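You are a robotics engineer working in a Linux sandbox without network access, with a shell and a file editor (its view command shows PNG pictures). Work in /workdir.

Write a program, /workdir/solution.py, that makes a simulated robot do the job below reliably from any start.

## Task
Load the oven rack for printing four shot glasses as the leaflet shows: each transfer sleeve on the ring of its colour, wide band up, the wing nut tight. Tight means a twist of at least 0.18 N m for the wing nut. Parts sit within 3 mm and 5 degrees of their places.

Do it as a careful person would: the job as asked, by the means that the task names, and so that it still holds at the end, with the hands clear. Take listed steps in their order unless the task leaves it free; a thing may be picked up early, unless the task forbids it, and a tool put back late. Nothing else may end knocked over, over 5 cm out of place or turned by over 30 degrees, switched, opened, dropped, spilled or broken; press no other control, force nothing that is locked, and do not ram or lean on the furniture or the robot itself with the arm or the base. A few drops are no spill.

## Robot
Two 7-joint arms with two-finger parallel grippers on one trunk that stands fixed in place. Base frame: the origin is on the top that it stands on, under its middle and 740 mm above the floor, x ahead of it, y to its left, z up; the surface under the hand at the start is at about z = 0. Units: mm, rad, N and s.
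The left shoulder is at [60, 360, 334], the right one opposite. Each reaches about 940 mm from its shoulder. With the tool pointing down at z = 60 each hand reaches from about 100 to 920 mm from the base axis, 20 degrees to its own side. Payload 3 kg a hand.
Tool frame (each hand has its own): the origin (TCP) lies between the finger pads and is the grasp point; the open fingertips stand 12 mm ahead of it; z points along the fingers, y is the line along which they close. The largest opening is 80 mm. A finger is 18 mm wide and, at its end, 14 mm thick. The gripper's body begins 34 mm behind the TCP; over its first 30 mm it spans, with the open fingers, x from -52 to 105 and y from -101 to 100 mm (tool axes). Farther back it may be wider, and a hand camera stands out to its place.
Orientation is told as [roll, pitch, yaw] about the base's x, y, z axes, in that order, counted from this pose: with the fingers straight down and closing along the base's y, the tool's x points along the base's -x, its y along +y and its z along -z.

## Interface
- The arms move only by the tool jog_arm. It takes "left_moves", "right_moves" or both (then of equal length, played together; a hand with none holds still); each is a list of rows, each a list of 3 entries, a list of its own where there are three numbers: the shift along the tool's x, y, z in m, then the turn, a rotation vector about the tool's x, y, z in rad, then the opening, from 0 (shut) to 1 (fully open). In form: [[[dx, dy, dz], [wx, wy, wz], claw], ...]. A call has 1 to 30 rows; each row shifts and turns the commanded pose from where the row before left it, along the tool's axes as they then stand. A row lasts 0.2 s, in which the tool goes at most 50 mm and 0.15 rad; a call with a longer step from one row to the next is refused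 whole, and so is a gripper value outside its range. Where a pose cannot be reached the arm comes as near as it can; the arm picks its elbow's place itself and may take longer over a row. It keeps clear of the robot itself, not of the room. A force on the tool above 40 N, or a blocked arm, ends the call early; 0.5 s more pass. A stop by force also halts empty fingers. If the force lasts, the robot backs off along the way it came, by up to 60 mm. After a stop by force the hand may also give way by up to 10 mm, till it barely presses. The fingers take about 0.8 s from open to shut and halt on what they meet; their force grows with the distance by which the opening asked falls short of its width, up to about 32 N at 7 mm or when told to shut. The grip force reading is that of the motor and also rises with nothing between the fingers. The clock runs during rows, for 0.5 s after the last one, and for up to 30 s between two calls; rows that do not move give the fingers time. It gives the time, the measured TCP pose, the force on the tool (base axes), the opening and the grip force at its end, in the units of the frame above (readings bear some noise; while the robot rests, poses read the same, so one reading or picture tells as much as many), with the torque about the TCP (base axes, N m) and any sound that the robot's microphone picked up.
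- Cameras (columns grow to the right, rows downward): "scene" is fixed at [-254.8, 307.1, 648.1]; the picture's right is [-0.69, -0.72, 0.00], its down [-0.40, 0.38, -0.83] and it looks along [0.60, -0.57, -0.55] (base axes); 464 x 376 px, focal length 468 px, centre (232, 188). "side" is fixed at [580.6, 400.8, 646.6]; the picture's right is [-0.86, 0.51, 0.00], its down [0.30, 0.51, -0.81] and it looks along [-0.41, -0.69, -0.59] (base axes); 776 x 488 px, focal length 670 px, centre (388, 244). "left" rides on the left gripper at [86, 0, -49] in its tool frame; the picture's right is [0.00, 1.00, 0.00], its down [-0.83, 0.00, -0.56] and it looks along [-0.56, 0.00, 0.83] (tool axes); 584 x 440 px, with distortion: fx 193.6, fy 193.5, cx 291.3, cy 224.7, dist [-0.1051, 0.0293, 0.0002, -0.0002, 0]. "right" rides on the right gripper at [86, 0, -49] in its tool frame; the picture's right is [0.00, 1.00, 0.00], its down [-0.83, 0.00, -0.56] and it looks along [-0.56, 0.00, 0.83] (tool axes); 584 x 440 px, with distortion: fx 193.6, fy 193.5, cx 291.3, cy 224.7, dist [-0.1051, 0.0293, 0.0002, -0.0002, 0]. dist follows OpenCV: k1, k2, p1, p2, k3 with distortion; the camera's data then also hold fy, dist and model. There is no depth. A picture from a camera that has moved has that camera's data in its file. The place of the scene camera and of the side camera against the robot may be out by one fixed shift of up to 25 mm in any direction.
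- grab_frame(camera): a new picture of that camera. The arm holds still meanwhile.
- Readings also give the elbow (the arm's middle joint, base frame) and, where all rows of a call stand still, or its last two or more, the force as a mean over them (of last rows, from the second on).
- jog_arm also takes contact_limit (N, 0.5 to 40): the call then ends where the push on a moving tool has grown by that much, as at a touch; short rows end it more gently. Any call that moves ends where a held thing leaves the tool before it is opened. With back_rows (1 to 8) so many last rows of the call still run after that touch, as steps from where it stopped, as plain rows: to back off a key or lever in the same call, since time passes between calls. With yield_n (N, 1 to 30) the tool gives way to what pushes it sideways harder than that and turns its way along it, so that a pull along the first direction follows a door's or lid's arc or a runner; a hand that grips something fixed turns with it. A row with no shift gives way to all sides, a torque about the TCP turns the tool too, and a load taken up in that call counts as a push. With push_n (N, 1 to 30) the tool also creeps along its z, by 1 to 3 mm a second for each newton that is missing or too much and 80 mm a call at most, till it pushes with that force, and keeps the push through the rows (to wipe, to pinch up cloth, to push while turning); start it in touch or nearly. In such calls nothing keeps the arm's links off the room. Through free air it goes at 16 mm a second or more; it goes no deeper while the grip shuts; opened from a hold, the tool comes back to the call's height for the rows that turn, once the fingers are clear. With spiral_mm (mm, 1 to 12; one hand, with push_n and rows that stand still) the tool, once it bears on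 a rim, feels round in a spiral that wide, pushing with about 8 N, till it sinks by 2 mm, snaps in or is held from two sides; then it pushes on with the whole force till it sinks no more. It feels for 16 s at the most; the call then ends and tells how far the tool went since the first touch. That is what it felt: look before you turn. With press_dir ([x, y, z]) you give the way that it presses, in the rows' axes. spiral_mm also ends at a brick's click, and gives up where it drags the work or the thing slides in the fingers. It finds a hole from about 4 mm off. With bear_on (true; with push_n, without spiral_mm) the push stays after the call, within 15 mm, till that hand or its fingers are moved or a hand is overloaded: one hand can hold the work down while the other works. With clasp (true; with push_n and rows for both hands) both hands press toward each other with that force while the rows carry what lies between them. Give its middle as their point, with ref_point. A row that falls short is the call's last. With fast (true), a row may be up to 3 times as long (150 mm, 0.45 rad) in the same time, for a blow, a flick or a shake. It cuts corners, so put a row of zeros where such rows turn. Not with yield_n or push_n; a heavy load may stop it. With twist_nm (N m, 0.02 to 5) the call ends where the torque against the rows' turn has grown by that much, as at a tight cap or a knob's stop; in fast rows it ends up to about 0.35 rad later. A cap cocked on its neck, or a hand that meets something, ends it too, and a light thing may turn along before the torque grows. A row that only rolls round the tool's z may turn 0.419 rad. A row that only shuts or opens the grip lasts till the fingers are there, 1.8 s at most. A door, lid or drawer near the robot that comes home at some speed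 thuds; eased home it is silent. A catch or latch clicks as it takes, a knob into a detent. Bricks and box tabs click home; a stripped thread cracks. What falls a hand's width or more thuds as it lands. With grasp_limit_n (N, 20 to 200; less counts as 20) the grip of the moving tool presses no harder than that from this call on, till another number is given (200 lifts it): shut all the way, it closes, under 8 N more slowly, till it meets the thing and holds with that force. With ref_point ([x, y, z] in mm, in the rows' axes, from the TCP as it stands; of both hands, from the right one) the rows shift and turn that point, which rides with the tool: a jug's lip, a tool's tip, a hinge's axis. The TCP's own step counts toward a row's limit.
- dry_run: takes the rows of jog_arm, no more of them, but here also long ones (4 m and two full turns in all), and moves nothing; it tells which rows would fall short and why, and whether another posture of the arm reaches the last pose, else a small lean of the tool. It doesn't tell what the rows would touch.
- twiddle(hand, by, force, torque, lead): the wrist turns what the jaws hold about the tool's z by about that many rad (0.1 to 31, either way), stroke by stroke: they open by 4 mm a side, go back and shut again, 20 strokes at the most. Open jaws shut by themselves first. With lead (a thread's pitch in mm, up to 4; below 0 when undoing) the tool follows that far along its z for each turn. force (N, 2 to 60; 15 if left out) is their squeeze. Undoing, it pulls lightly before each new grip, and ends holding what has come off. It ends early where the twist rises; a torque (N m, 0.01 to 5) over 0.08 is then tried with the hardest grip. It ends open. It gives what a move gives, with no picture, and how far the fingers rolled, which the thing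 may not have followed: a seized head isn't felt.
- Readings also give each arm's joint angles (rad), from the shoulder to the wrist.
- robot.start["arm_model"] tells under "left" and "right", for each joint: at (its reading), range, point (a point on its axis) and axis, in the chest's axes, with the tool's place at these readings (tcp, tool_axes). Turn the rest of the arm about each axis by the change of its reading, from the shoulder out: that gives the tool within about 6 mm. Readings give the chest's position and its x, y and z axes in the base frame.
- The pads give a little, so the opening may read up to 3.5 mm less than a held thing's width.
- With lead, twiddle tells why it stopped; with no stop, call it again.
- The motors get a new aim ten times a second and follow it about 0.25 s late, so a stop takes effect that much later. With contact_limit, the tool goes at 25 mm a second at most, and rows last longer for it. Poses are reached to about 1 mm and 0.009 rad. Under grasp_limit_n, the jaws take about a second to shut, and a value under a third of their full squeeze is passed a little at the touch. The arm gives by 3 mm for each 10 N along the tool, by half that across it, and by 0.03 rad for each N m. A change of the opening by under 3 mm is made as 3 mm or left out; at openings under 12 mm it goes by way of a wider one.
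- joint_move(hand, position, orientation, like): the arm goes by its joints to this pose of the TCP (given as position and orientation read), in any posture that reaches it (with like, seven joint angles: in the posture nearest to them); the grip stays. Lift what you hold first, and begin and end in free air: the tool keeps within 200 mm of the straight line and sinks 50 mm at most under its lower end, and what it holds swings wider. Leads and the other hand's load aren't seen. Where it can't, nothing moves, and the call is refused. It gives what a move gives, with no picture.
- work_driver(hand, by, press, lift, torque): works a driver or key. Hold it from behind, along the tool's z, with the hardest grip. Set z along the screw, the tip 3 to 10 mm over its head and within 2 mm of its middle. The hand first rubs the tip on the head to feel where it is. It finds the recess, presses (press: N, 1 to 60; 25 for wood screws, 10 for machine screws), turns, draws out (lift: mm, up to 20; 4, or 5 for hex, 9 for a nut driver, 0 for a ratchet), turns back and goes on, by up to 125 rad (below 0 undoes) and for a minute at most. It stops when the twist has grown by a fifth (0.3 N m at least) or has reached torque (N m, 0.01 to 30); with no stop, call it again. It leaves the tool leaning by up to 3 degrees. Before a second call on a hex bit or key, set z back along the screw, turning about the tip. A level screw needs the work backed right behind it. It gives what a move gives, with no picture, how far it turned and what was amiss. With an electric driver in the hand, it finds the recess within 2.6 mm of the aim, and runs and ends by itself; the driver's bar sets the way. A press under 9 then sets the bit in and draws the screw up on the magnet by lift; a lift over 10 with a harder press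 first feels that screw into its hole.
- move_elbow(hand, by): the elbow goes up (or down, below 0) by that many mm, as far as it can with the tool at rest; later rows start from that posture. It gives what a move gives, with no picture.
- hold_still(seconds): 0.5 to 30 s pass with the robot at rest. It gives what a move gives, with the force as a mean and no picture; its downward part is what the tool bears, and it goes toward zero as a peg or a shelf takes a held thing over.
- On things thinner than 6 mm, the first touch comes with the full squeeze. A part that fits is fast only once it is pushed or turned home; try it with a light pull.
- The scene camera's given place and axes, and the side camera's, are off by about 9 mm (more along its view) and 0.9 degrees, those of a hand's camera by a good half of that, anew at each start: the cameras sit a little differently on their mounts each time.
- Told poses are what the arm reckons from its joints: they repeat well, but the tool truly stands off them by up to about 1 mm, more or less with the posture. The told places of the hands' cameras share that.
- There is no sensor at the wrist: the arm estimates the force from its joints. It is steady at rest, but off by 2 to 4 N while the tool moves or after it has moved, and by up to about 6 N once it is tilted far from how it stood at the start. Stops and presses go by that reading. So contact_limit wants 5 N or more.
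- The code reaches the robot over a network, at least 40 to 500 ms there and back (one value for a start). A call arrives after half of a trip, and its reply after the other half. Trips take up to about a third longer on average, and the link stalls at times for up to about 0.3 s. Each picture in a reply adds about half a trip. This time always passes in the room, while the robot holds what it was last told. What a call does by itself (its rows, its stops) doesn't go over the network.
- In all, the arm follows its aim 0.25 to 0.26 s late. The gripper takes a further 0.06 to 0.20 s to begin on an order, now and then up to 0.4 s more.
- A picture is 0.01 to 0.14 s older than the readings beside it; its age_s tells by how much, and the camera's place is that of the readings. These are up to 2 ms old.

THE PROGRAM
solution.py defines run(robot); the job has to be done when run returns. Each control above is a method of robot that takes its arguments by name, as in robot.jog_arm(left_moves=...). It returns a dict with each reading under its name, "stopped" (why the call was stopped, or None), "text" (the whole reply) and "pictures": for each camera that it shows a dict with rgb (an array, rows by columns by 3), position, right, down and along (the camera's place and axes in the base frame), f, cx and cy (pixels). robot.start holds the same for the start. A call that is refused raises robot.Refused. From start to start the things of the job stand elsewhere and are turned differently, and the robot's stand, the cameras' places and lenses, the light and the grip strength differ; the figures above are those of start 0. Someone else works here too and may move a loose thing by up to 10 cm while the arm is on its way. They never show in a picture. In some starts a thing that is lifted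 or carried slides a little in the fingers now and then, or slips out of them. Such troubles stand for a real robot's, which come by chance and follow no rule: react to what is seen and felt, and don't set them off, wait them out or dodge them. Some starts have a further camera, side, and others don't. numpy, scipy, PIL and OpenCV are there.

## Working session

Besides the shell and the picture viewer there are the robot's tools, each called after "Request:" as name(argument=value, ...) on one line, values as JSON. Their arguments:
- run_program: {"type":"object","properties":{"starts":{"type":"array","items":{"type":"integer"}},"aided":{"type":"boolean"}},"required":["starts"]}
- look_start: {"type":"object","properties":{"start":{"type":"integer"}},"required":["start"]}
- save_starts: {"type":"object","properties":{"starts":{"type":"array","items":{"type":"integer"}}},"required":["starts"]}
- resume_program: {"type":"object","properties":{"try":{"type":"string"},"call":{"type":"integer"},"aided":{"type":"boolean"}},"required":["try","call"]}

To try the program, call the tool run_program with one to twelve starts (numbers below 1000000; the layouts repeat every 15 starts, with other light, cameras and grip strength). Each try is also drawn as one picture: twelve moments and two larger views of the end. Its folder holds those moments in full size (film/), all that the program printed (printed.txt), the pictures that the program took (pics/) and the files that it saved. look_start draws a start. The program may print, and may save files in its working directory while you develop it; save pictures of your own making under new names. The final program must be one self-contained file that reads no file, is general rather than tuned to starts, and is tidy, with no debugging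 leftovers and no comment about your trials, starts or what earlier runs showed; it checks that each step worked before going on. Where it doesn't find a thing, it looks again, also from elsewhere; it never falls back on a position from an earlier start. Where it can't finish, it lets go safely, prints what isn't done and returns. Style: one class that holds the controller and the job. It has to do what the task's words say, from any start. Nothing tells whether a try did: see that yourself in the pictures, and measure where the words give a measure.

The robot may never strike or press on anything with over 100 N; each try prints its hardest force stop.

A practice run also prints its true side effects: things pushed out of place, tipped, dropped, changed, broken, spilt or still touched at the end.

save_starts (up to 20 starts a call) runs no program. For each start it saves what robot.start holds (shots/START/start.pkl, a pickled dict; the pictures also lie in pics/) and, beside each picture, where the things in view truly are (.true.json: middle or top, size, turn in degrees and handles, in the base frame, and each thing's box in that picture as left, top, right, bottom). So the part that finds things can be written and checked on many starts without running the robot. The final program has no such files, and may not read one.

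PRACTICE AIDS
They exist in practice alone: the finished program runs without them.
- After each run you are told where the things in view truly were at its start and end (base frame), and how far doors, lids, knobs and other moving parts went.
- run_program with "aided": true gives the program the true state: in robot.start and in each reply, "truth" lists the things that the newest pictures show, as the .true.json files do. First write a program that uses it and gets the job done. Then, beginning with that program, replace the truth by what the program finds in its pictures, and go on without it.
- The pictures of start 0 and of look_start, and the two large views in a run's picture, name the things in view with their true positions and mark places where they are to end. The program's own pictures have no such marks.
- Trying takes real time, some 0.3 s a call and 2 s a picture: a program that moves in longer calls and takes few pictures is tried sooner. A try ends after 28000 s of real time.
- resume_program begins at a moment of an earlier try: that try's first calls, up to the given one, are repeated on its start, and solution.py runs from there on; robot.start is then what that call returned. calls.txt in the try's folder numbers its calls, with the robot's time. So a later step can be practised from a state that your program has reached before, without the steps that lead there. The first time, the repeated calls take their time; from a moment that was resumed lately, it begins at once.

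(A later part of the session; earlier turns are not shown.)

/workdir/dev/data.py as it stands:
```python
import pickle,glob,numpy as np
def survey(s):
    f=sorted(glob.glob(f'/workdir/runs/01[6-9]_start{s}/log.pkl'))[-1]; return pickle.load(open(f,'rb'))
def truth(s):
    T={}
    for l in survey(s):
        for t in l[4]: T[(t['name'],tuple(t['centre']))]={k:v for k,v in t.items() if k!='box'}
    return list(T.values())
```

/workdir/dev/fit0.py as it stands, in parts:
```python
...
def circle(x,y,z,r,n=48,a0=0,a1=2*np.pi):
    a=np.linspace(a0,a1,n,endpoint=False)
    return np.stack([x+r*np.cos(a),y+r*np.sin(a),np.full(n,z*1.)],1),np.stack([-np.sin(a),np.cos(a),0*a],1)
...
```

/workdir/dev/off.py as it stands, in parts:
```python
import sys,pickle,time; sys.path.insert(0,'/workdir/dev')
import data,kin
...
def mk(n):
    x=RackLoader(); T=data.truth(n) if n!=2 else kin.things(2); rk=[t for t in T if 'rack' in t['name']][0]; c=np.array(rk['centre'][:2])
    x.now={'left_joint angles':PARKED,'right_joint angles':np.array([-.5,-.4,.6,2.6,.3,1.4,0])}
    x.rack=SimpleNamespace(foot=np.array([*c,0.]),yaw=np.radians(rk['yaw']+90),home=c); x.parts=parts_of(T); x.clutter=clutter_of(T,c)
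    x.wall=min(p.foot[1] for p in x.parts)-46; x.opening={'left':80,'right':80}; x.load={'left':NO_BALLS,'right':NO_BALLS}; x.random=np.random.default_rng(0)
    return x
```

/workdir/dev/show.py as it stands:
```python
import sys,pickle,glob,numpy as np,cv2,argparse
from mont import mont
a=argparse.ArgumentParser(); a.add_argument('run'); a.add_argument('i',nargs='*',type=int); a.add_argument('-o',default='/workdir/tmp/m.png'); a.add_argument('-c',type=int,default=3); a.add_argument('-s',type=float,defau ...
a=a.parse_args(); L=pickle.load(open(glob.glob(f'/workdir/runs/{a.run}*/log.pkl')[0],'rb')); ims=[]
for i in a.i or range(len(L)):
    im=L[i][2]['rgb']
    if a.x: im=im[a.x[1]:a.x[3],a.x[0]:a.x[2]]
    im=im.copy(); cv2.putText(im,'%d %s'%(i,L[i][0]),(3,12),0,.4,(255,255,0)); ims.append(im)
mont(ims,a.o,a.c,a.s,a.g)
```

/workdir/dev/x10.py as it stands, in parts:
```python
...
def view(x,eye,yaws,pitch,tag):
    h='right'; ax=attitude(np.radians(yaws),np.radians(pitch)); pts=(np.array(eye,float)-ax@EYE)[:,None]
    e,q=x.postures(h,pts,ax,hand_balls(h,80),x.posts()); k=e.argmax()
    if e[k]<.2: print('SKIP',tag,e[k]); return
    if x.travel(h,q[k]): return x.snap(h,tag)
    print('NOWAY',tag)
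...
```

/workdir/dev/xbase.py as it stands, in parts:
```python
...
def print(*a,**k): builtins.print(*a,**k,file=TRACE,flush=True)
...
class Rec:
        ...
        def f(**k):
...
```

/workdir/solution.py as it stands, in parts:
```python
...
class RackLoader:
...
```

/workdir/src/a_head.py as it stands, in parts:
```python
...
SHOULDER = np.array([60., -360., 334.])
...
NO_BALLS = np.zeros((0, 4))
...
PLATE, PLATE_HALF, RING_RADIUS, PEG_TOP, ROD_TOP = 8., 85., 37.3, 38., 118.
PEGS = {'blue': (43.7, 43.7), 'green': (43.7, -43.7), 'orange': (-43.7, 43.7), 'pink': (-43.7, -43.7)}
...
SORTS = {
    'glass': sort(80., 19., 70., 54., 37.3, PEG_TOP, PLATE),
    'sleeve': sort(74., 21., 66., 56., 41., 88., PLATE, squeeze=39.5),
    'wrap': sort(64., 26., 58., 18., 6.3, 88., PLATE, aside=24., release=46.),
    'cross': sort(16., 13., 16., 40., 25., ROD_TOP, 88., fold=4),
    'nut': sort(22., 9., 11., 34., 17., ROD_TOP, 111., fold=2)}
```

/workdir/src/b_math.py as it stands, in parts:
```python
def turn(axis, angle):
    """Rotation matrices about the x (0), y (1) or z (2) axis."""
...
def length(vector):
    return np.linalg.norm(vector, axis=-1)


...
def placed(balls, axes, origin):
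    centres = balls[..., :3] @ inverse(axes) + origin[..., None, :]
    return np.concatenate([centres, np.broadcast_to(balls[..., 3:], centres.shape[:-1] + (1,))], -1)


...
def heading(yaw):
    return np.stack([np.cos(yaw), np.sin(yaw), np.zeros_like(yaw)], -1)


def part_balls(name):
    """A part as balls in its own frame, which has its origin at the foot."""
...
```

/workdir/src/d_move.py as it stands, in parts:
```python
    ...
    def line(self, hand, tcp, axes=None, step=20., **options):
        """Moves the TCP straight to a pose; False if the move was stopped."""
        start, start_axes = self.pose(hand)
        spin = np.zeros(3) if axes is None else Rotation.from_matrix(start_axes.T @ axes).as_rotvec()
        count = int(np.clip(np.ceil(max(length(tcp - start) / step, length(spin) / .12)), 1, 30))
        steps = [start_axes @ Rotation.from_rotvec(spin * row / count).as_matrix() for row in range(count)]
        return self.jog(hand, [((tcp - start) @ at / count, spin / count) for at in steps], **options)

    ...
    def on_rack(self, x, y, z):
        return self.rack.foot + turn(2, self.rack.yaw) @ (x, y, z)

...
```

View /workdir/tmp/m.png

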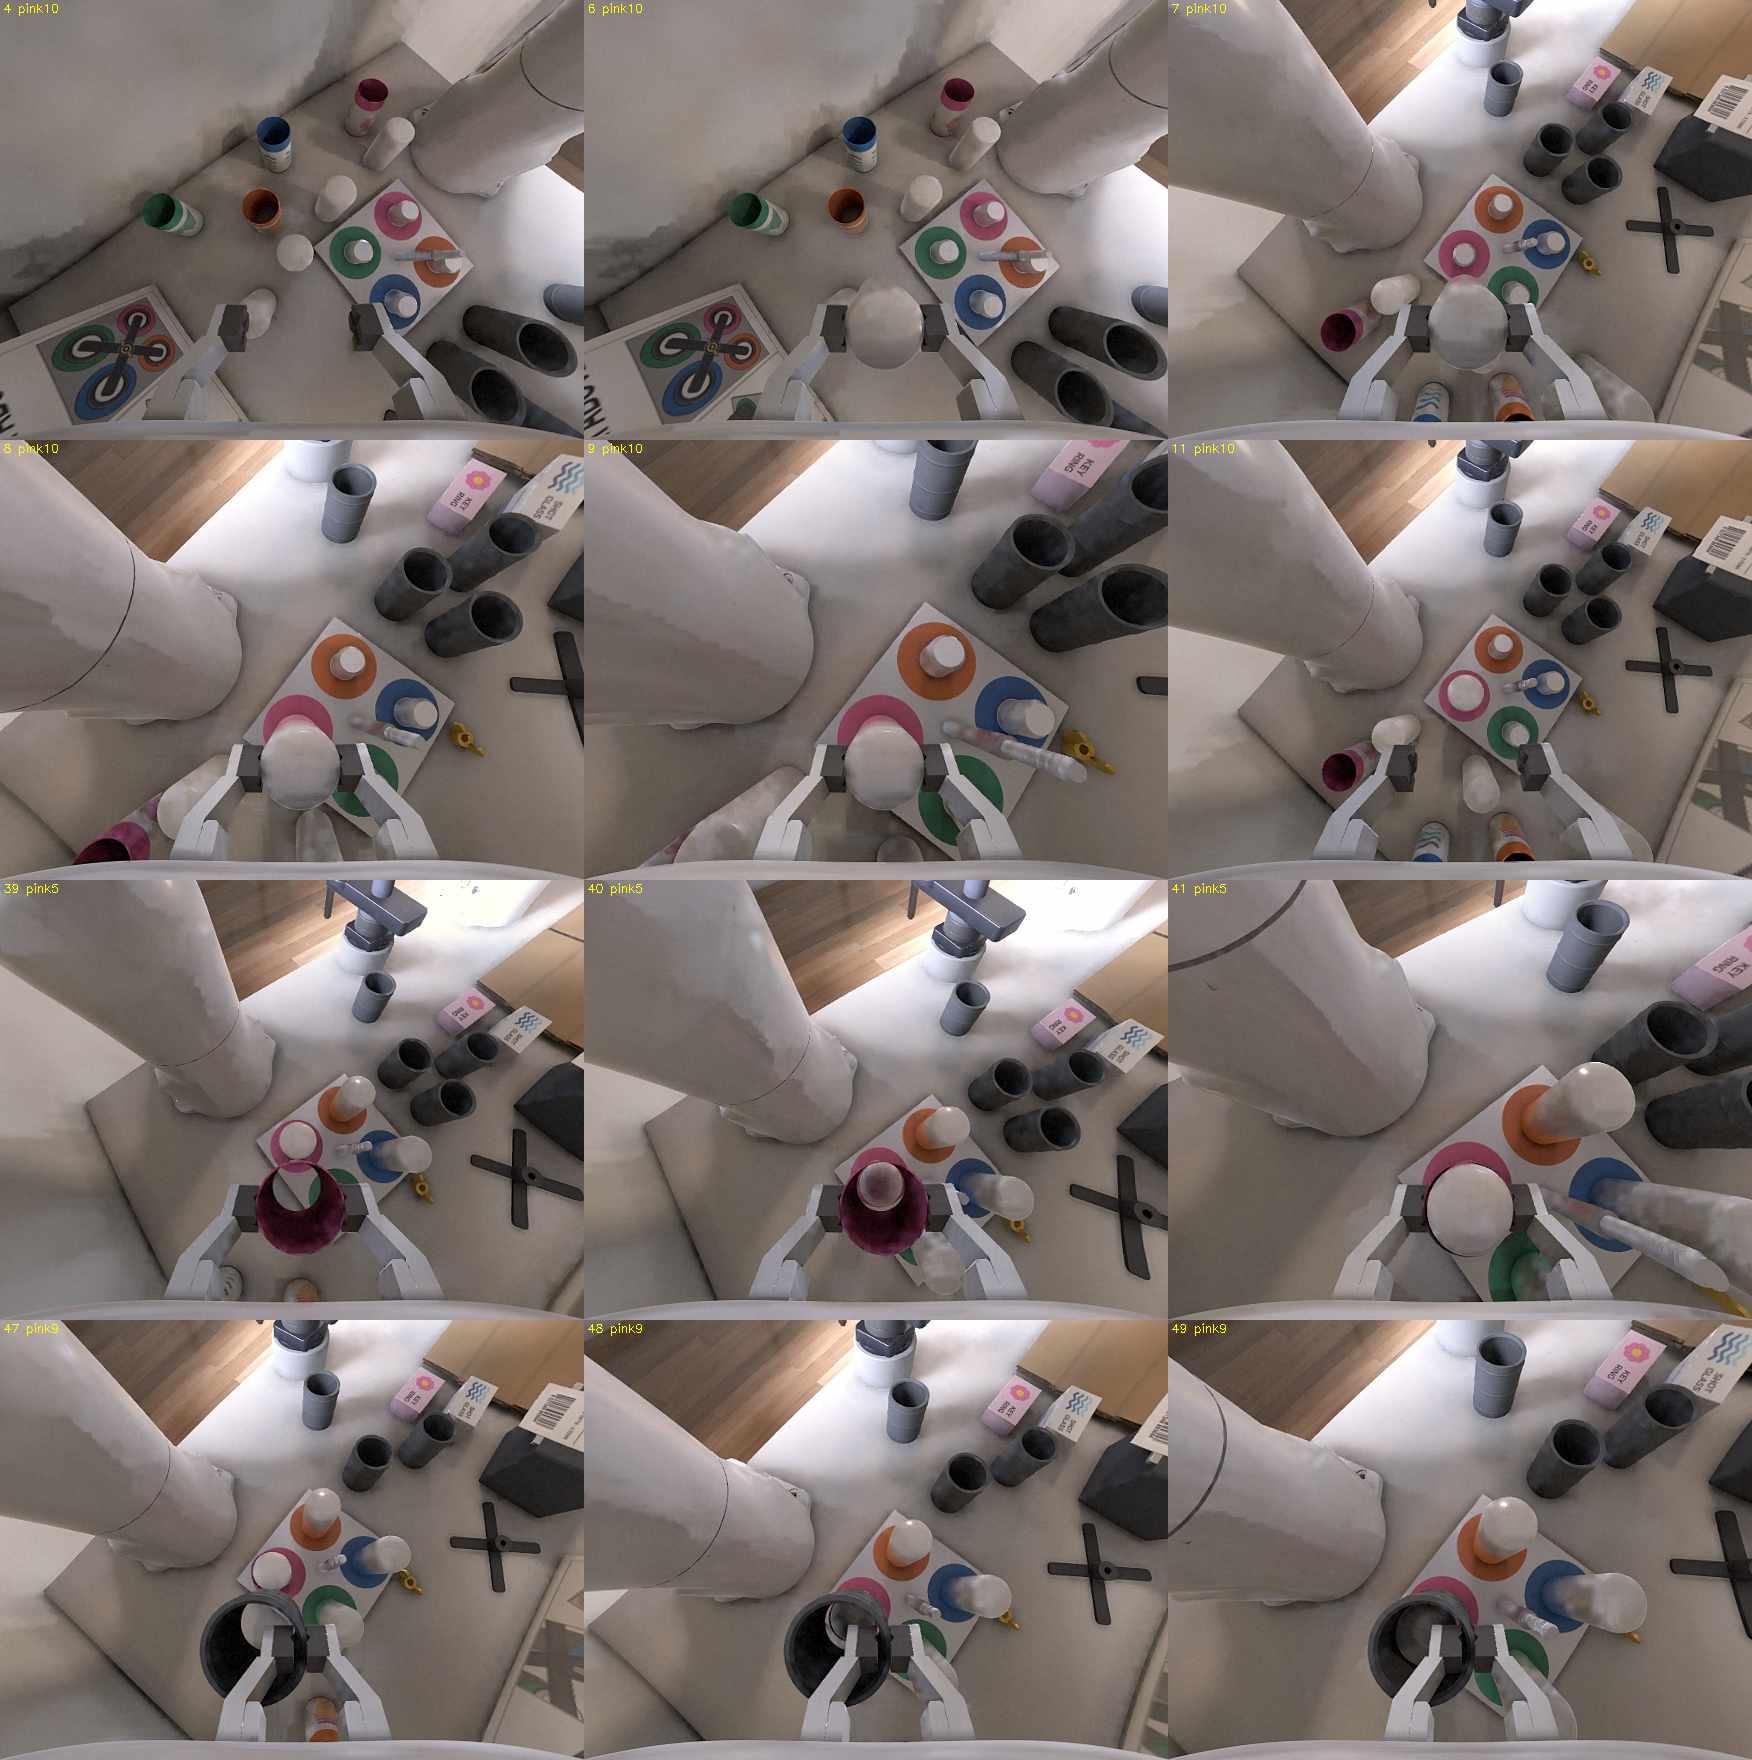

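```bash
cd /workdir/dev; python - <<'E'
from off import *
import matplotlib
E
python - <<'E'
import sys; sys.path.insert(0,'/workdir/dev')
from off import *
import cv2
ims=[]
for n in range(15):
    x=mk(n); im=np.full((420,420,3),255,np.uint8); f=lambda p:(int((100-p[1])/2),int((760-p[0])/2))
    for c in x.clutter: cv2.circle(im,f(c),4,(200,200,200),-1)
    cv2.circle(im,f(SHOULDER),35,(0,0,0),1)
    wall=-590 if x.rack.foot[1]>-330 else -688
    cv2.line(im,f((0,wall)),f((760,wall)),(0,0,0),1)
    cv2.polylines(im,[np.array([f(x.on_rack(a,b,0)) for a,b in((85,85),(85,-85),(-85,-85),(-85,85))])],True,(0,0,0))
    C=dict(blue=(255,100,0),green=(0,160,0),orange=(0,130,255),pink=(180,80,255))
    for k,p in PEGS.items(): cv2.circle(im,f(x.on_rack(*p,0)),18,C[k],1)
    for p in x.parts:
        for b in placed(part_balls(p.name),p.axes,p.foot): cv2.circle(im,f(b),int(b[3]/2),C.get(p.colour) or dict(glass=(170,170,170),wrap=(50,50,50),cross=(0,0,0),nut=(0,200,200))[p.name],-1)
    cv2.putText(im,'%d %s %.0f'%(n,x.rack.foot[:2],np.degrees(x.rack.yaw)),(5,410),0,.5,(0,0,255)); ims.append(im)
cv2.imwrite('/workdir/tmp/m.png',np.vstack([np.hstack(ims[i:i+5]) for i in (0,5,10)]))
E
```

```text
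Traceback (most recent call last):
  File "<stdin>", line 2, in <module>
ModuleNotFoundError: No module named 'matplotlib'
```

View /workdir/tmp/m.png

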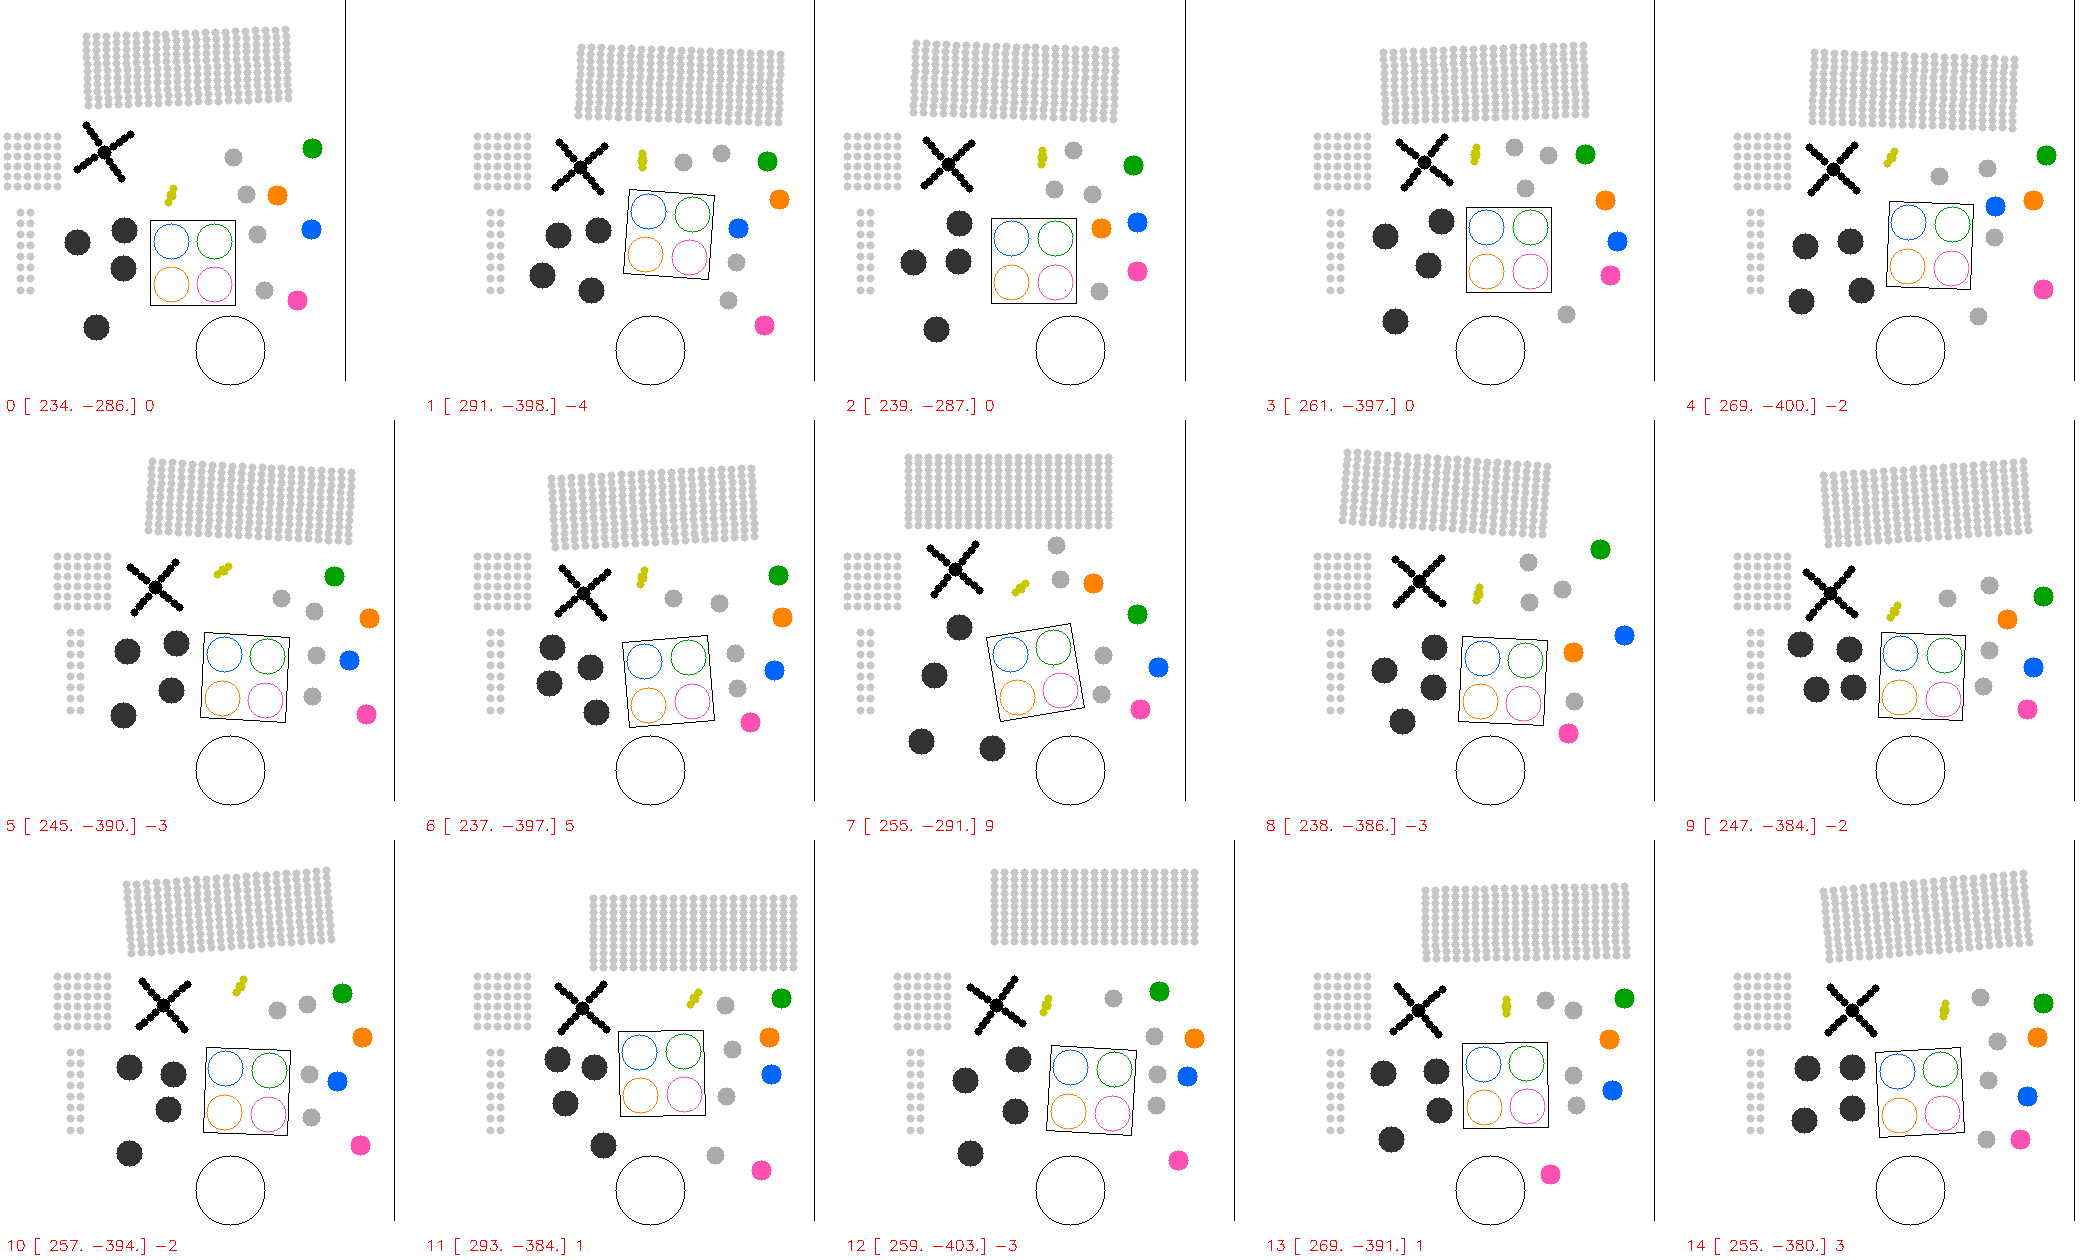

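```bash
cd /workdir/dev; python show.py 010 0 1 2 3 4 5 6 8 9 -c 3 -s 1 -g 1.6 && python show.py 011 1 2 3 4 5 6 -c 3 -s 3 -x 200 200 400 380 -g 1.6 -o /workdir/tmp/n.png
```

```text
(no output)
```

View /workdir/tmp/m.png

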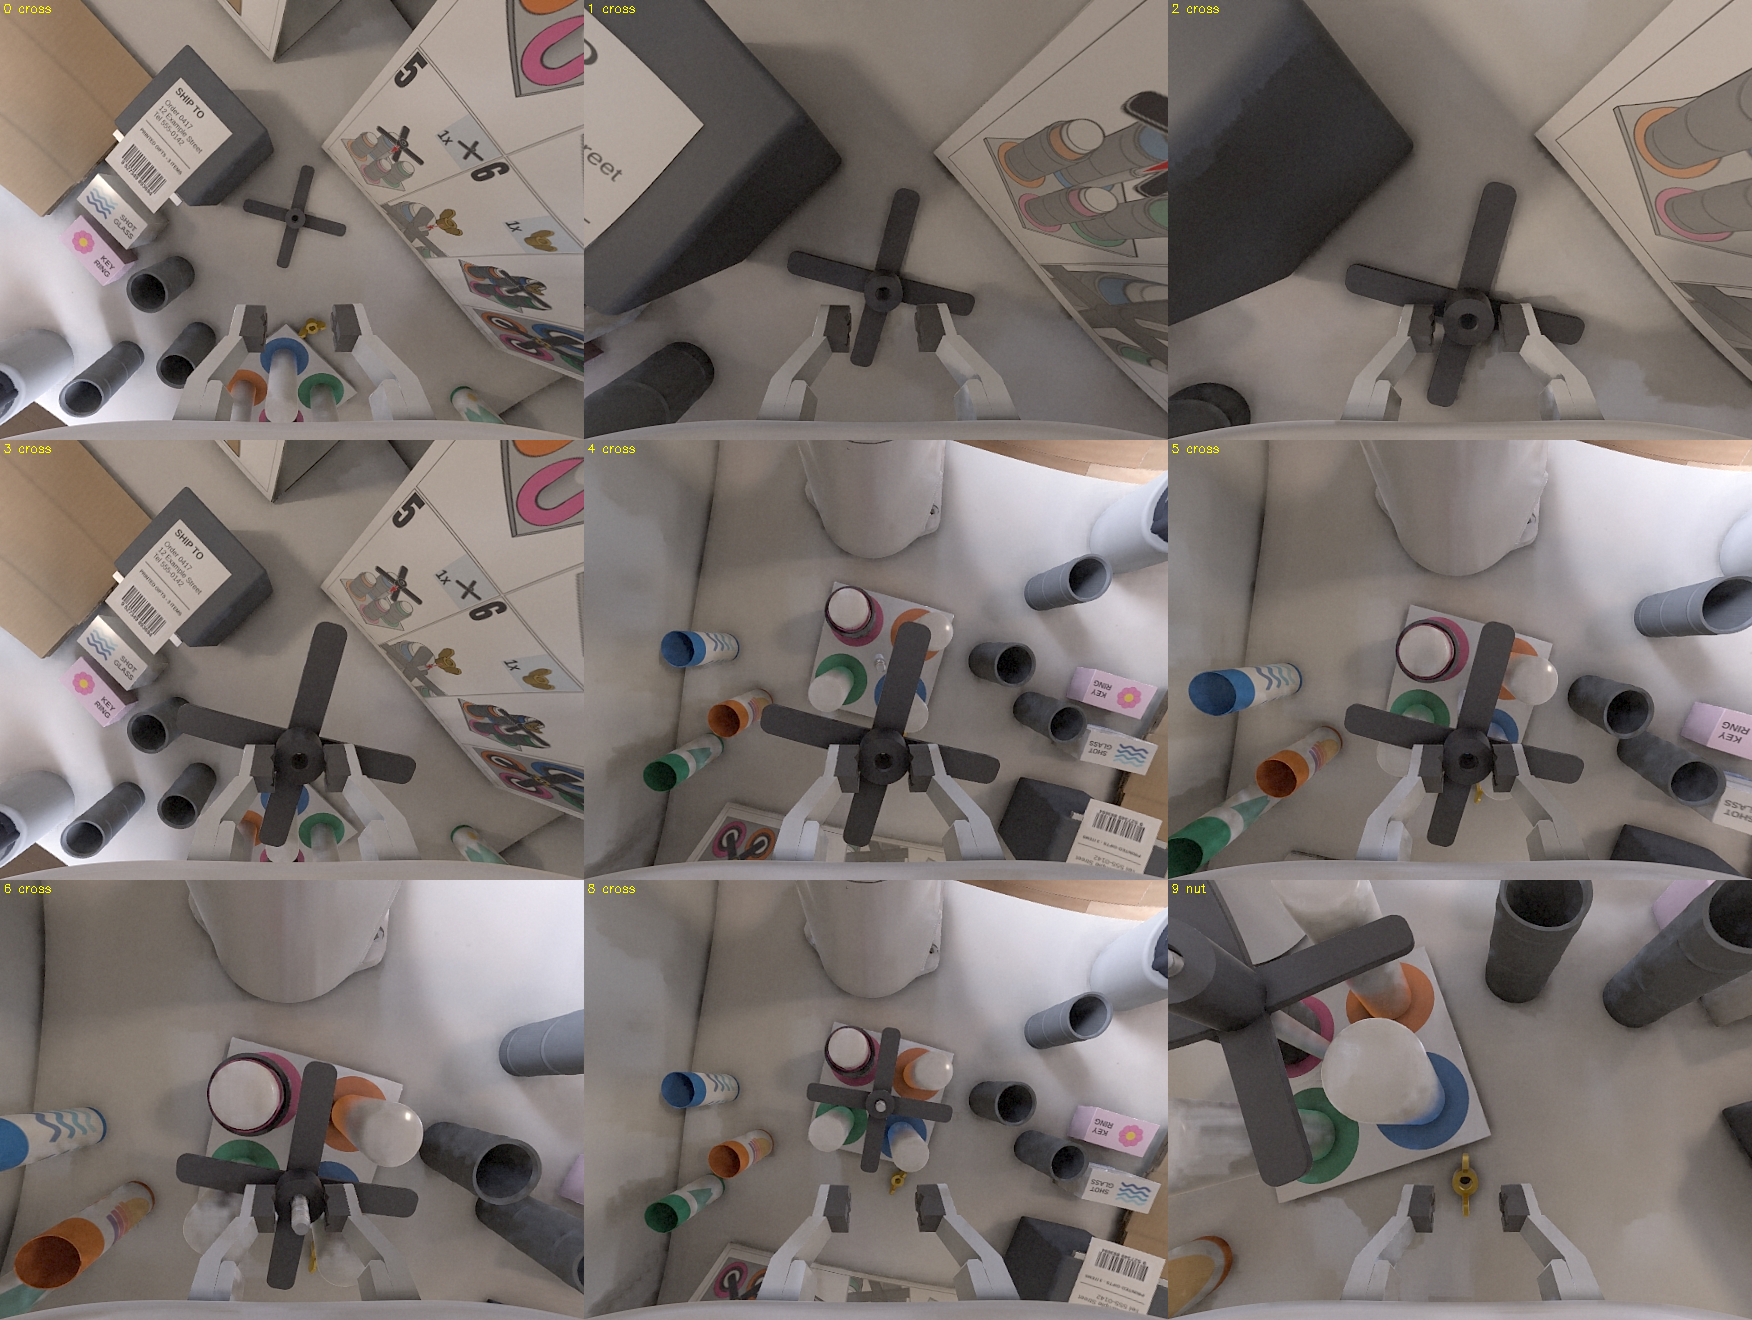

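View /workdir/tmp/n.png

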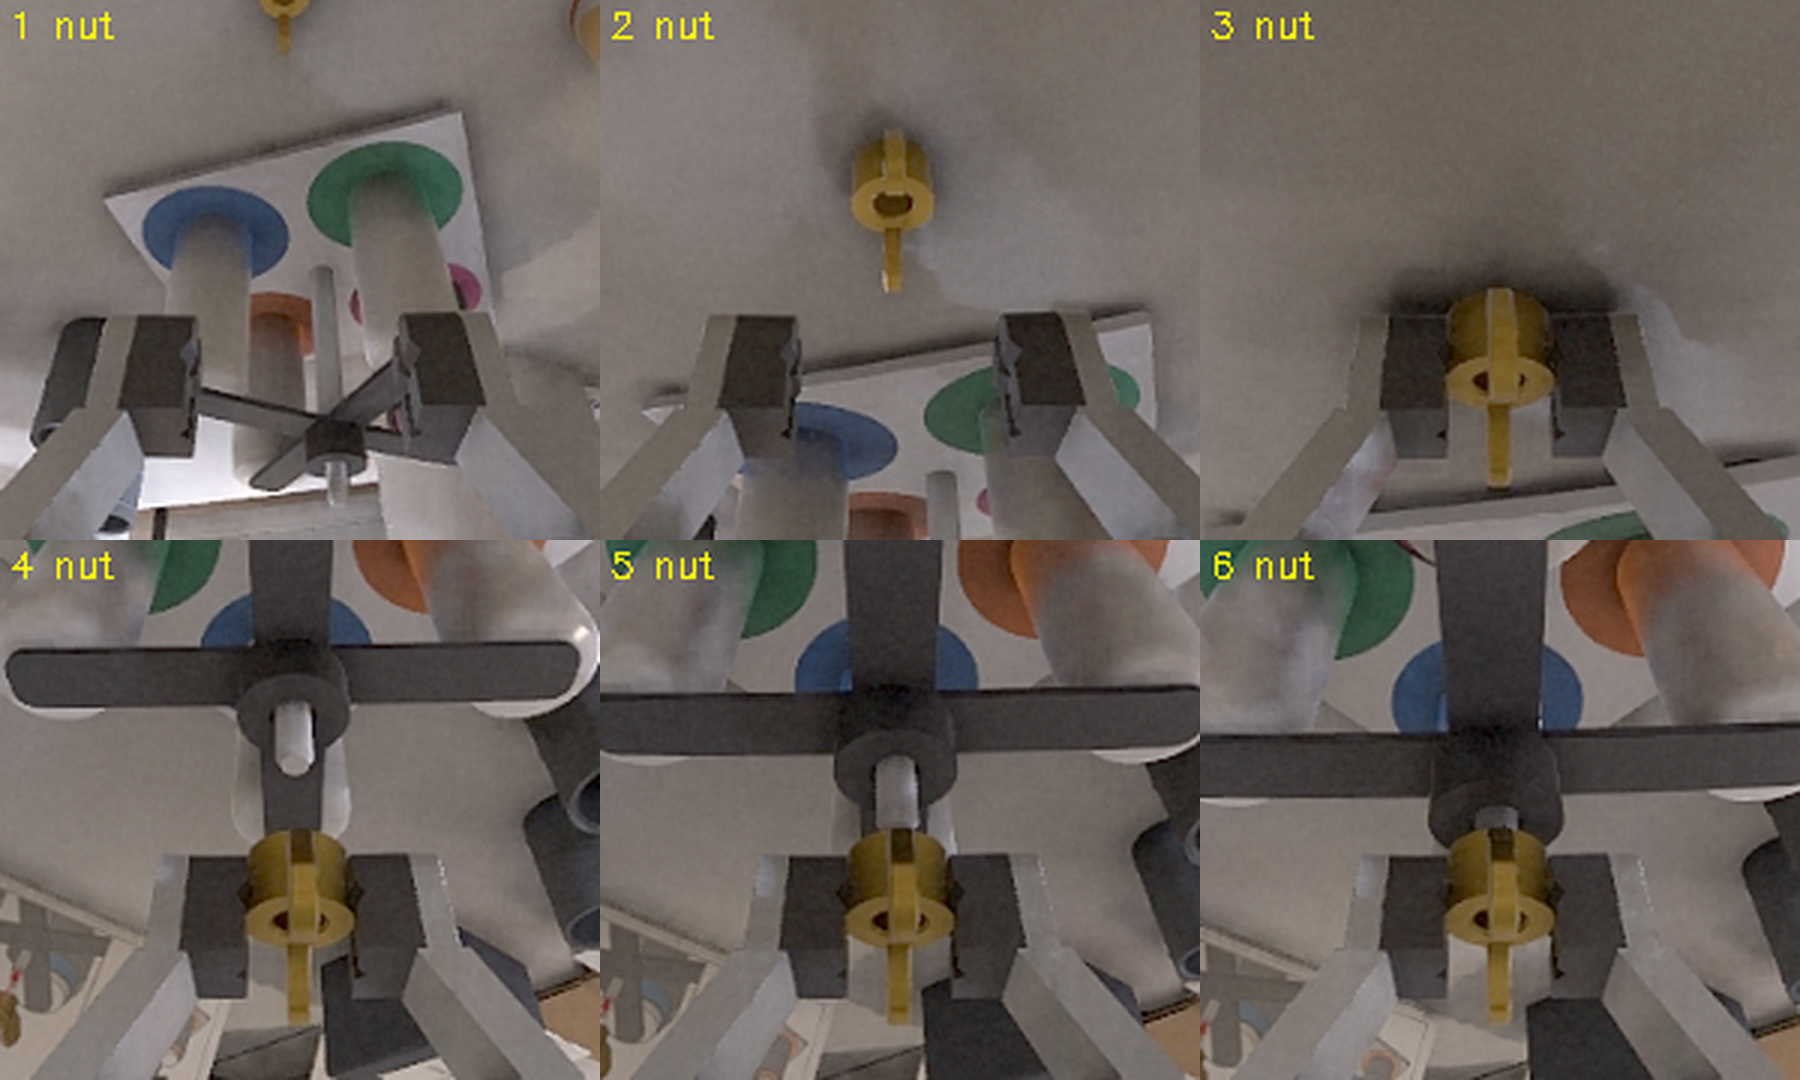

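```bash
cd /workdir; cat > src/b_see.py <<'E'


def project(view, points):
    """The pixels of points; those behind the camera land far outside the picture."""
    local = (points - view.eye) @ view.axes
    depth = np.maximum(local[..., 2], .01)
    x, y = local[..., 0] / depth, local[..., 1] / depth
    k1, k2, p1, p2, k3 = view.dist
    square = np.minimum(x * x + y * y, 4.5)
    gain = 1 + square * (k1 + square * (k2 + square * k3)) + 2 * (p1 * y.clip(-3, 3) + p2 * x.clip(-3, 3))
    flat = np.stack([x * gain + p2 * square, y * gain + p1 * square], -1)
    return (flat * view.focal + view.centre).clip(-9e3, 9e3)


def sample(image, pixels):
    """The image's values at pixels; zero outside it."""
    grid = pixels.reshape(-1, pixels.shape[-2], 2).astype(np.float32)
    return cv2.remap(image, grid, None, cv2.INTER_LINEAR).reshape(pixels.shape[:-1] + image.shape[2:])


def shadowed(eye, points, balls):
    """Which points lie behind one of the balls."""
    rays, centres = points - eye, balls[:, :3] - eye
    far = length(rays)[..., None]
    along = np.minimum(rays / far @ centres.T, far)
    return (((centres ** 2).sum(1) - along * (2 * rays / far @ centres.T - along) < balls[:, 3] ** 2) & (along > 0)).any(-1)


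def chroma(rgb):
    shade = np.log(rgb + 8)
    return shade[..., [0, 2]] - shade[..., 1:2]


def likeness(tint, name):
    """How near chroma values come to a named colour: 0 to 1."""
    own = np.array(TINTS[name], np.float32)
    along = tint @ own / length(own)
    aside = tint[..., 0] * own[1] / length(own) - tint[..., 1] * own[0] / length(own)
    return np.clip(along / length(own) / .4 - .5, 0, 1) * np.exp(-(aside / (.28 * np.maximum(along, .05))) ** 2 / 2)


def edge_field(rgb, floor):
    """Edge strength (0 to 1) with the doubled angle of its normal, as two channels."""
    shade = np.log(rgb + 20)
    dx, dy = (cv2.Sobel(shade, cv2.CV_32F, 1 - axis, axis, scale=1 / 8) for axis in (0, 1))
    tensor = cv2.GaussianBlur(np.dstack([(dx * dx - dy * dy).sum(2), 2 * (dx * dy).sum(2), (dx * dx + dy * dy).sum(2)]),
                              (0, 0), .8)
    return tensor[..., :2] / (tensor[..., 2:] + floor ** 2)


def circle(radius, z, centre=(0, 0), count=48):
    return heading(np.arange(count) * 2 * np.pi / count) * radius + (*centre, z)


def slab(corners, normal):
    return np.vstack([np.add(corners, normal), np.subtract(corners, normal)]).astype(float)


def shape(solids, rims=(), bore=None):
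    """solids: convex point sets; rims: closed lines on top; bore: the upper and lower rim of a tube."""
    return SimpleNamespace(solids=solids, rims=list(rims), bore=bore)


def tube(inner, outer, height):
    return shape([np.vstack([circle(outer, 0), circle(outer, height)])], [circle(outer, height)],
                 (circle(inner, height), circle(inner, 0)))


BAR = [(x * reach, y * half, 1.5) for reach, half in ((66, 9), (69.5, 7.5), (71, 4)) for x in (-1, 1) for y in (-1, 1)]
WING = [(7, 0, 3), (13, 0, 5), (19, 0, 12), (20, 0, 18), (17, 0, 22), (12, 0, 21), (7, 0, 14)]
SHAPES = {
    'glass': shape([np.vstack([circle(19, 0), circle(19, 78), circle(17.5, 80)])], [circle(18.5, 79.4)]),
    'sleeve': tube(20.5, 21, 74),
    'wrap': tube(22, 26, 64),
    'cross': shape([slab(BAR, (0, 0, 1.5)), slab(BAR, (0, 0, 1.5))[:, [1, 0, 2]], np.vstack([circle(13, 0), circle(13, 16)])],
                   [circle(13, 16), circle(5, 16)]),
    'nut': shape([np.vstack([circle(9, 0), circle(9, 14)]), slab(WING, (0, 1.5, 0)), slab(WING, (0, 1.5, 0)) * (-1, 1, 1)],
                 [circle(9, 14), circle(4.3, 14)]),
    'rack': shape([], [circle(RING_RADIUS, PLATE, peg) for peg in PEGS.values()])}


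def outline(name, eye, spacing):
    """Points along the edges of a shape that show from an eye, and their tangents, in the shape's frame."""
    form = SHAPES[name]
    gaze = np.linalg.svd([eye - (0, 0, 20)])[2]

    def flat(points):
        local = (points - eye) @ gaze.T
        return local[:, 1:] / abs(local[:, :1])

    def along(corners):
        closed = np.vstack([corners, corners[:1]])
        run = np.r_[0, np.cumsum(length(np.diff(flat(closed), axis=0)))]
        at = np.linspace(0, run[-1], max(int(run[-1] / spacing), 8), endpoint=False)
        before, after = (np.stack([np.interp((at + step) % run[-1], run, line) for line in closed.T], 1)
                         for step in (-spacing / 3, spacing / 3))
        return np.hstack([(before + after) / 2, after - before])

    def depth(points, corners):
        """How far inside the corners' outline the points appear."""
        hull = cv2.convexHull(flat(corners).astype(np.float32))[:, 0].astype(float)
        sides = np.roll(hull, -1, 0) - hull
        inward = sides[:, ::-1] * (-1, 1) / (length(sides)[:, None] + 1e-12)
        return (flat(points[:, :3]) @ inward.T - (hull * inward).sum(1)).min(1)

    edges = []
    for solid in form.solids:
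        edge = along(solid[cv2.convexHull(flat(solid).astype(np.float32), returnPoints=False)[:, 0]])
        for other in form.solids:
            edge = edge[(depth(edge, other) < -spacing / 4) | (other is solid)]
        edges.append(edge)
    for rim in form.rims:
        edge = along(rim)
        edges.append(edge[depth(edge, form.solids[0]) > spacing] if len(form.solids) == 1 else edge)
    if form.bore:
        top, foot = map(along, form.bore)
        edges += [top[depth(top, form.solids[0]) > spacing], foot[depth(foot, form.bore[0]) > spacing]]
    edges = np.vstack(edges)
    return edges[:, :3], edges[:, 3:] / length(edges[:, 3:])[:, None]


def edge_offsets(view, points, tangents, reach):
    """Searches across an outline for edges: their pixels, the normals and the edges' strengths (0 to 1)."""
    pixels = project(view, points)
    ahead = project(view, points + .1 * tangents) - pixels
    ahead /= length(ahead)[:, None] + 1e-9
    normals = ahead[:, ::-1] * (1, -1)
    steps = np.arange(-reach - 1.5, reach + 1.6, .5)
    across = pixels[:, None] + steps[:, None] * normals[:, None]
    profile = np.mean([sample(view.rgb, across + side * ahead[:, None]) for side in (-1.2, 0, 1.2)], 0)
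    slope = length((profile[:, 3:] - profile[:, :-3]) / (profile.mean(1, keepdims=True) + 20)) / 1.5
    steps = (steps[3:] + steps[:-3])[1:-1] / 2
    left, middle, right = slope[:, :-2], slope[:, 1:-1], slope[:, 2:]
    merit = np.sqrt(middle) * np.exp(-(steps / reach) ** 2) * (middle >= np.maximum(left, right))
    best = np.arange(len(points)), merit.argmax(1)
    left, middle, right = left[best], middle[best], right[best]
    offset = steps[best[1]] + np.clip((left - right) / (left - 2 * middle + right - 1e-9) / 4, -.25, .25)
    strength = (merit[best] > 0) * middle ** 4 / (middle ** 4 + (1.3 * view.floor) ** 4)
    return pixels + offset[:, None] * normals, normals, strength
E
cat > dev/voff.py <<'E'
import sys,pickle,time; sys.path.insert(0,'/workdir/dev')
import data,kin
from mont import mont
R=lambda f:open('/workdir/src/'+f).read()
exec(R('a_head.py')+R('b_math.py')+R('b_see.py')+'\n\nclass RackLoader:\n'+R('c_see.py')+R('d_move.py'))
np.set_printoptions(precision=2,suppress=True,linewidth=220)
COL=dict(wave='blue',mountain='green',flower='pink',sunrise='orange')
class Fake:
    def grab_frame(s,camera): return {'pictures':{camera:s.l[2]}}
def blank():
    x=RackLoader.__new__(RackLoader); x.robot=Fake(); x.mount=np.zeros(6); x.parts=[]; x.rack=None; x.clutter=np.zeros((0,4)); x.wall=-590
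    x.opening={'left':80,'right':80}; x.load={'left':NO_BALLS,'right':NO_BALLS}; x.random=np.random.default_rng(0); x.held=None
    return x
def see(x,l):
    x.now=l[3]; x.robot.l=l; v=x.look(); v.tag=l[0]; v.truth=l[4]; return v
def true_parts(T):
    out=[]
    for t in T:
        n=t['name'].split()[-1]
        if n in SORTS or n=='rack':
            yaw=np.radians(t['yaw']+45*(n=='cross')+90*(n=='rack'))*(n in('cross','nut','rack'))
            out.append(SimpleNamespace(name=n,colour=COL.get(t['name'].split()[0]),foot=np.array([*t['centre'][:2],t['foot_top_z'][0]*1.]),yaw=yaw,axes=turn(2,yaw),seat=None))
    return out
def draw(v,pts,sc=4,crop=None,gam=1.4,found=None):
    im=(255*(v.rgb/255.)**(1/gam)).astype('uint8'); U=project(v,pts)
    if crop is None: crop=(max(0,int(U[:,0].min())-12),max(0,int(U[:,1].min())-12),min(im.shape[1],int(U[:,0].max())+12),min(im.shape[0],int(U[:,1].max())+12))
    im=cv2.resize(im[crop[1]:crop[3],crop[0]:crop[2]],None,fx=sc,fy=sc,interpolation=cv2.INTER_CUBIC)
    for p in (U-crop[:2]+.5)*sc-.5: cv2.circle(im,(int(round(p[0])),int(round(p[1]))),1,(0,255,255),-1)
    return im
STARTS=[0,1,3,4,5,6,7,8,9,10,11,12,13,14]
E
cat dev/mont.py; python - <<'E'
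import sys; sys.path.insert(0,'/workdir/dev')
import data,numpy as np,cv2
for s in [0,1,3,4,5,6,7,8,9,10,11,12,13,14]:
    L=data.survey(s); c=L[2][2]; rgb=c['rgb'].astype(np.float32)
    g=np.log(cv2.GaussianBlur(rgb,(0,0),.6)+20); dx=cv2.Sobel(g,5,1,0,scale=1/8); dy=cv2.Sobel(g,5,0,1,scale=1/8); m=np.sqrt((dx*dx+dy*dy).sum(2))
    print(s,len(L),{k:np.round(c[k],4).tolist() for k in ('f','fy','cx','cy','dist')},np.median(rgb,(0,1)),np.percentile(m,[25,50]).round(4))
print({k:v for k,v in c.items() if k!='rgb'})
E
```

```text
import sys,numpy as np
from PIL import Image,ImageDraw
def mont(files,out,cols=2,scale=1.,gain=1.,rot=0,crop=None):
    ims=[]
    for f in files:
        im=Image.open(f).convert('RGB') if isinstance(f,str) else Image.fromarray(f)
        if crop: im=im.crop(crop)
        if rot: im=im.rotate(rot)
        if gain!=1: im=Image.fromarray((255*(np.asarray(im)/255.)**(1/gain)).astype('uint8'))
        im=im.resize((int(im.width*scale),int(im.height*scale)),Image.LANCZOS)
        if isinstance(f,str): ImageDraw.Draw(im).text((3,3),f.split('/')[-1],fill=(255,255,0))
        ims.append(im)
    W=max(i.width for i in ims);H=max(i.height for i in ims)
    m=Image.new('RGB',(W*cols,H*((len(ims)+cols-1)//cols)))
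    for i,im in enumerate(ims): m.paste(im,((i%cols)*W,(i//cols)*H))
    m.save(out)
if __name__=='__main__':
    import argparse
    a=argparse.ArgumentParser(); a.add_argument('f',nargs='+'); a.add_argument('-o',default='/workdir/tmp/m.png'); a.add_argument('-c',type=int,default=2); a.add_argument('-s',type=float,default=1); a.add_argument('-g',type=float,default=1); a.add_argument('-r',type=int,default=0); a.add_argument('-x',type=int,nargs=4)
    a=a.parse_args(); mont(a.f,a.o,a.c,a.s,a.g,a.r,a.x)
0 17 {'f': 193.6, 'fy': 193.5, 'cx': 291.3, 'cy': 224.7, 'dist': [-0.1051, 0.0293, 0.0002, -0.0002, 0.0]} [113. 102.  97.] [0.0103 0.0199]
1 16 {'f': 193.6, 'fy': 193.5, 'cx': 291.3, 'cy': 224.7, 'dist': [-0.1051, 0.0293, 0.0002, -0.0002, 0.0]} [88. 85. 86.] [0.008  0.0157]
3 17 {'f': 193.6, 'fy': 193.5, 'cx': 291.3, 'cy': 224.7, 'dist': [-0.1051, 0.0293, 0.0002, -0.0002, 0.0]} [87. 81. 80.] [0.013  0.0229]
4 16 {'f': 193.6, 'fy': 193.5, 'cx': 291.3, 'cy': 224.7, 'dist': [-0.1051, 0.0293, 0.0002, -0.0002, 0.0]} [118. 106. 101.] [0.0082 0.0162]
5 16 {'f': 193.6, 'fy': 193.5, 'cx': 291.3, 'cy': 224.7, 'dist': [-0.1051, 0.0293, 0.0002, -0.0002, 0.0]} [112.  96.  88.] [0.0074 0.016 ]
6 16 {'f': 193.6, 'fy': 193.5, 'cx': 291.3, 'cy': 224.7, 'dist': [-0.1051, 0.0293, 0.0002, -0.0002, 0.0]} [121. 109. 108.] [0.0103 0.0209]
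7 17 {'f': 193.6, 'fy': 193.5, 'cx': 291.3, 'cy': 224.7, 'dist': [-0.1051, 0.0293, 0.0002, -0.0002, 0.0]} [109.  97.  87.] [0.0071 0.0157]
8 16 {'f': 193.6, 'fy': 193.5, 'cx': 291.3, 'cy': 224.7, 'dist': [-0.1051, 0.0293, 0.0002, -0.0002, 0.0]} [116.  99.  91.] [0.0075 0.0152]
9 17 {'f': 193.6, 'fy': 193.5, 'cx': 291.3, 'cy': 224.7, 'dist': [-0.1051, 0.0293, 0.0002, -0.0002, 0.0]} [126. 112. 107.] [0.0106 0.0192]
10 16 {'f': 193.6, 'fy': 193.5, 'cx': 291.3, 'cy': 224.7, 'dist': [-0.1051, 0.0293, 0.0002, -0.0002, 0.0]} [136.  127.  130.5] [0.0093 0.0175]
11 16 {'f': 193.6, 'fy': 193.5, 'cx': 291.3, 'cy': 224.7, 'dist': [-0.1051, 0.0293, 0.0002, -0.0002, 0.0]} [107.  95.  89.] [0.0076 0.0145]
12 17 {'f': 193.6, 'fy': 193.5, 'cx': 291.3, 'cy': 224.7, 'dist': [-0.1051, 0.0293, 0.0002, -0.0002, 0.0]} [95. 88. 88.] [0.009  0.0165]
13 15 {'f': 193.6, 'fy': 193.5, 'cx': 291.3, 'cy': 224.7, 'dist': [-0.1051, 0.0293, 0.0002, -0.0002, 0.0]} [103.  96.  88.] [0.0111 0.02  ]
14 17 {'f': 193.6, 'fy': 193.5, 'cx': 291.3, 'cy': 224.7, 'dist': [-0.1051, 0.0293, 0.0002, -0.0002, 0.0]} [105.  97.  94.] [0.0125 0.0216]
{'position': array([ 289.8, -289.6,  420.7]), 'right': array([-0.0021,  1.    ,  0.0013]), 'down': array([1.    , 0.002 , 0.0069]), 'along': array([ 0.0069,  0.0013, -1.    ]), 'f': 193.6, 'cx': 291.3, 'cy': 224.7, 'fy': 193.5, 'dist': array([-0.1051,  0.0293,  0.0002, -0.0002,  0.    ]), 'model': 'radial', 'age_s': 0.027}
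```

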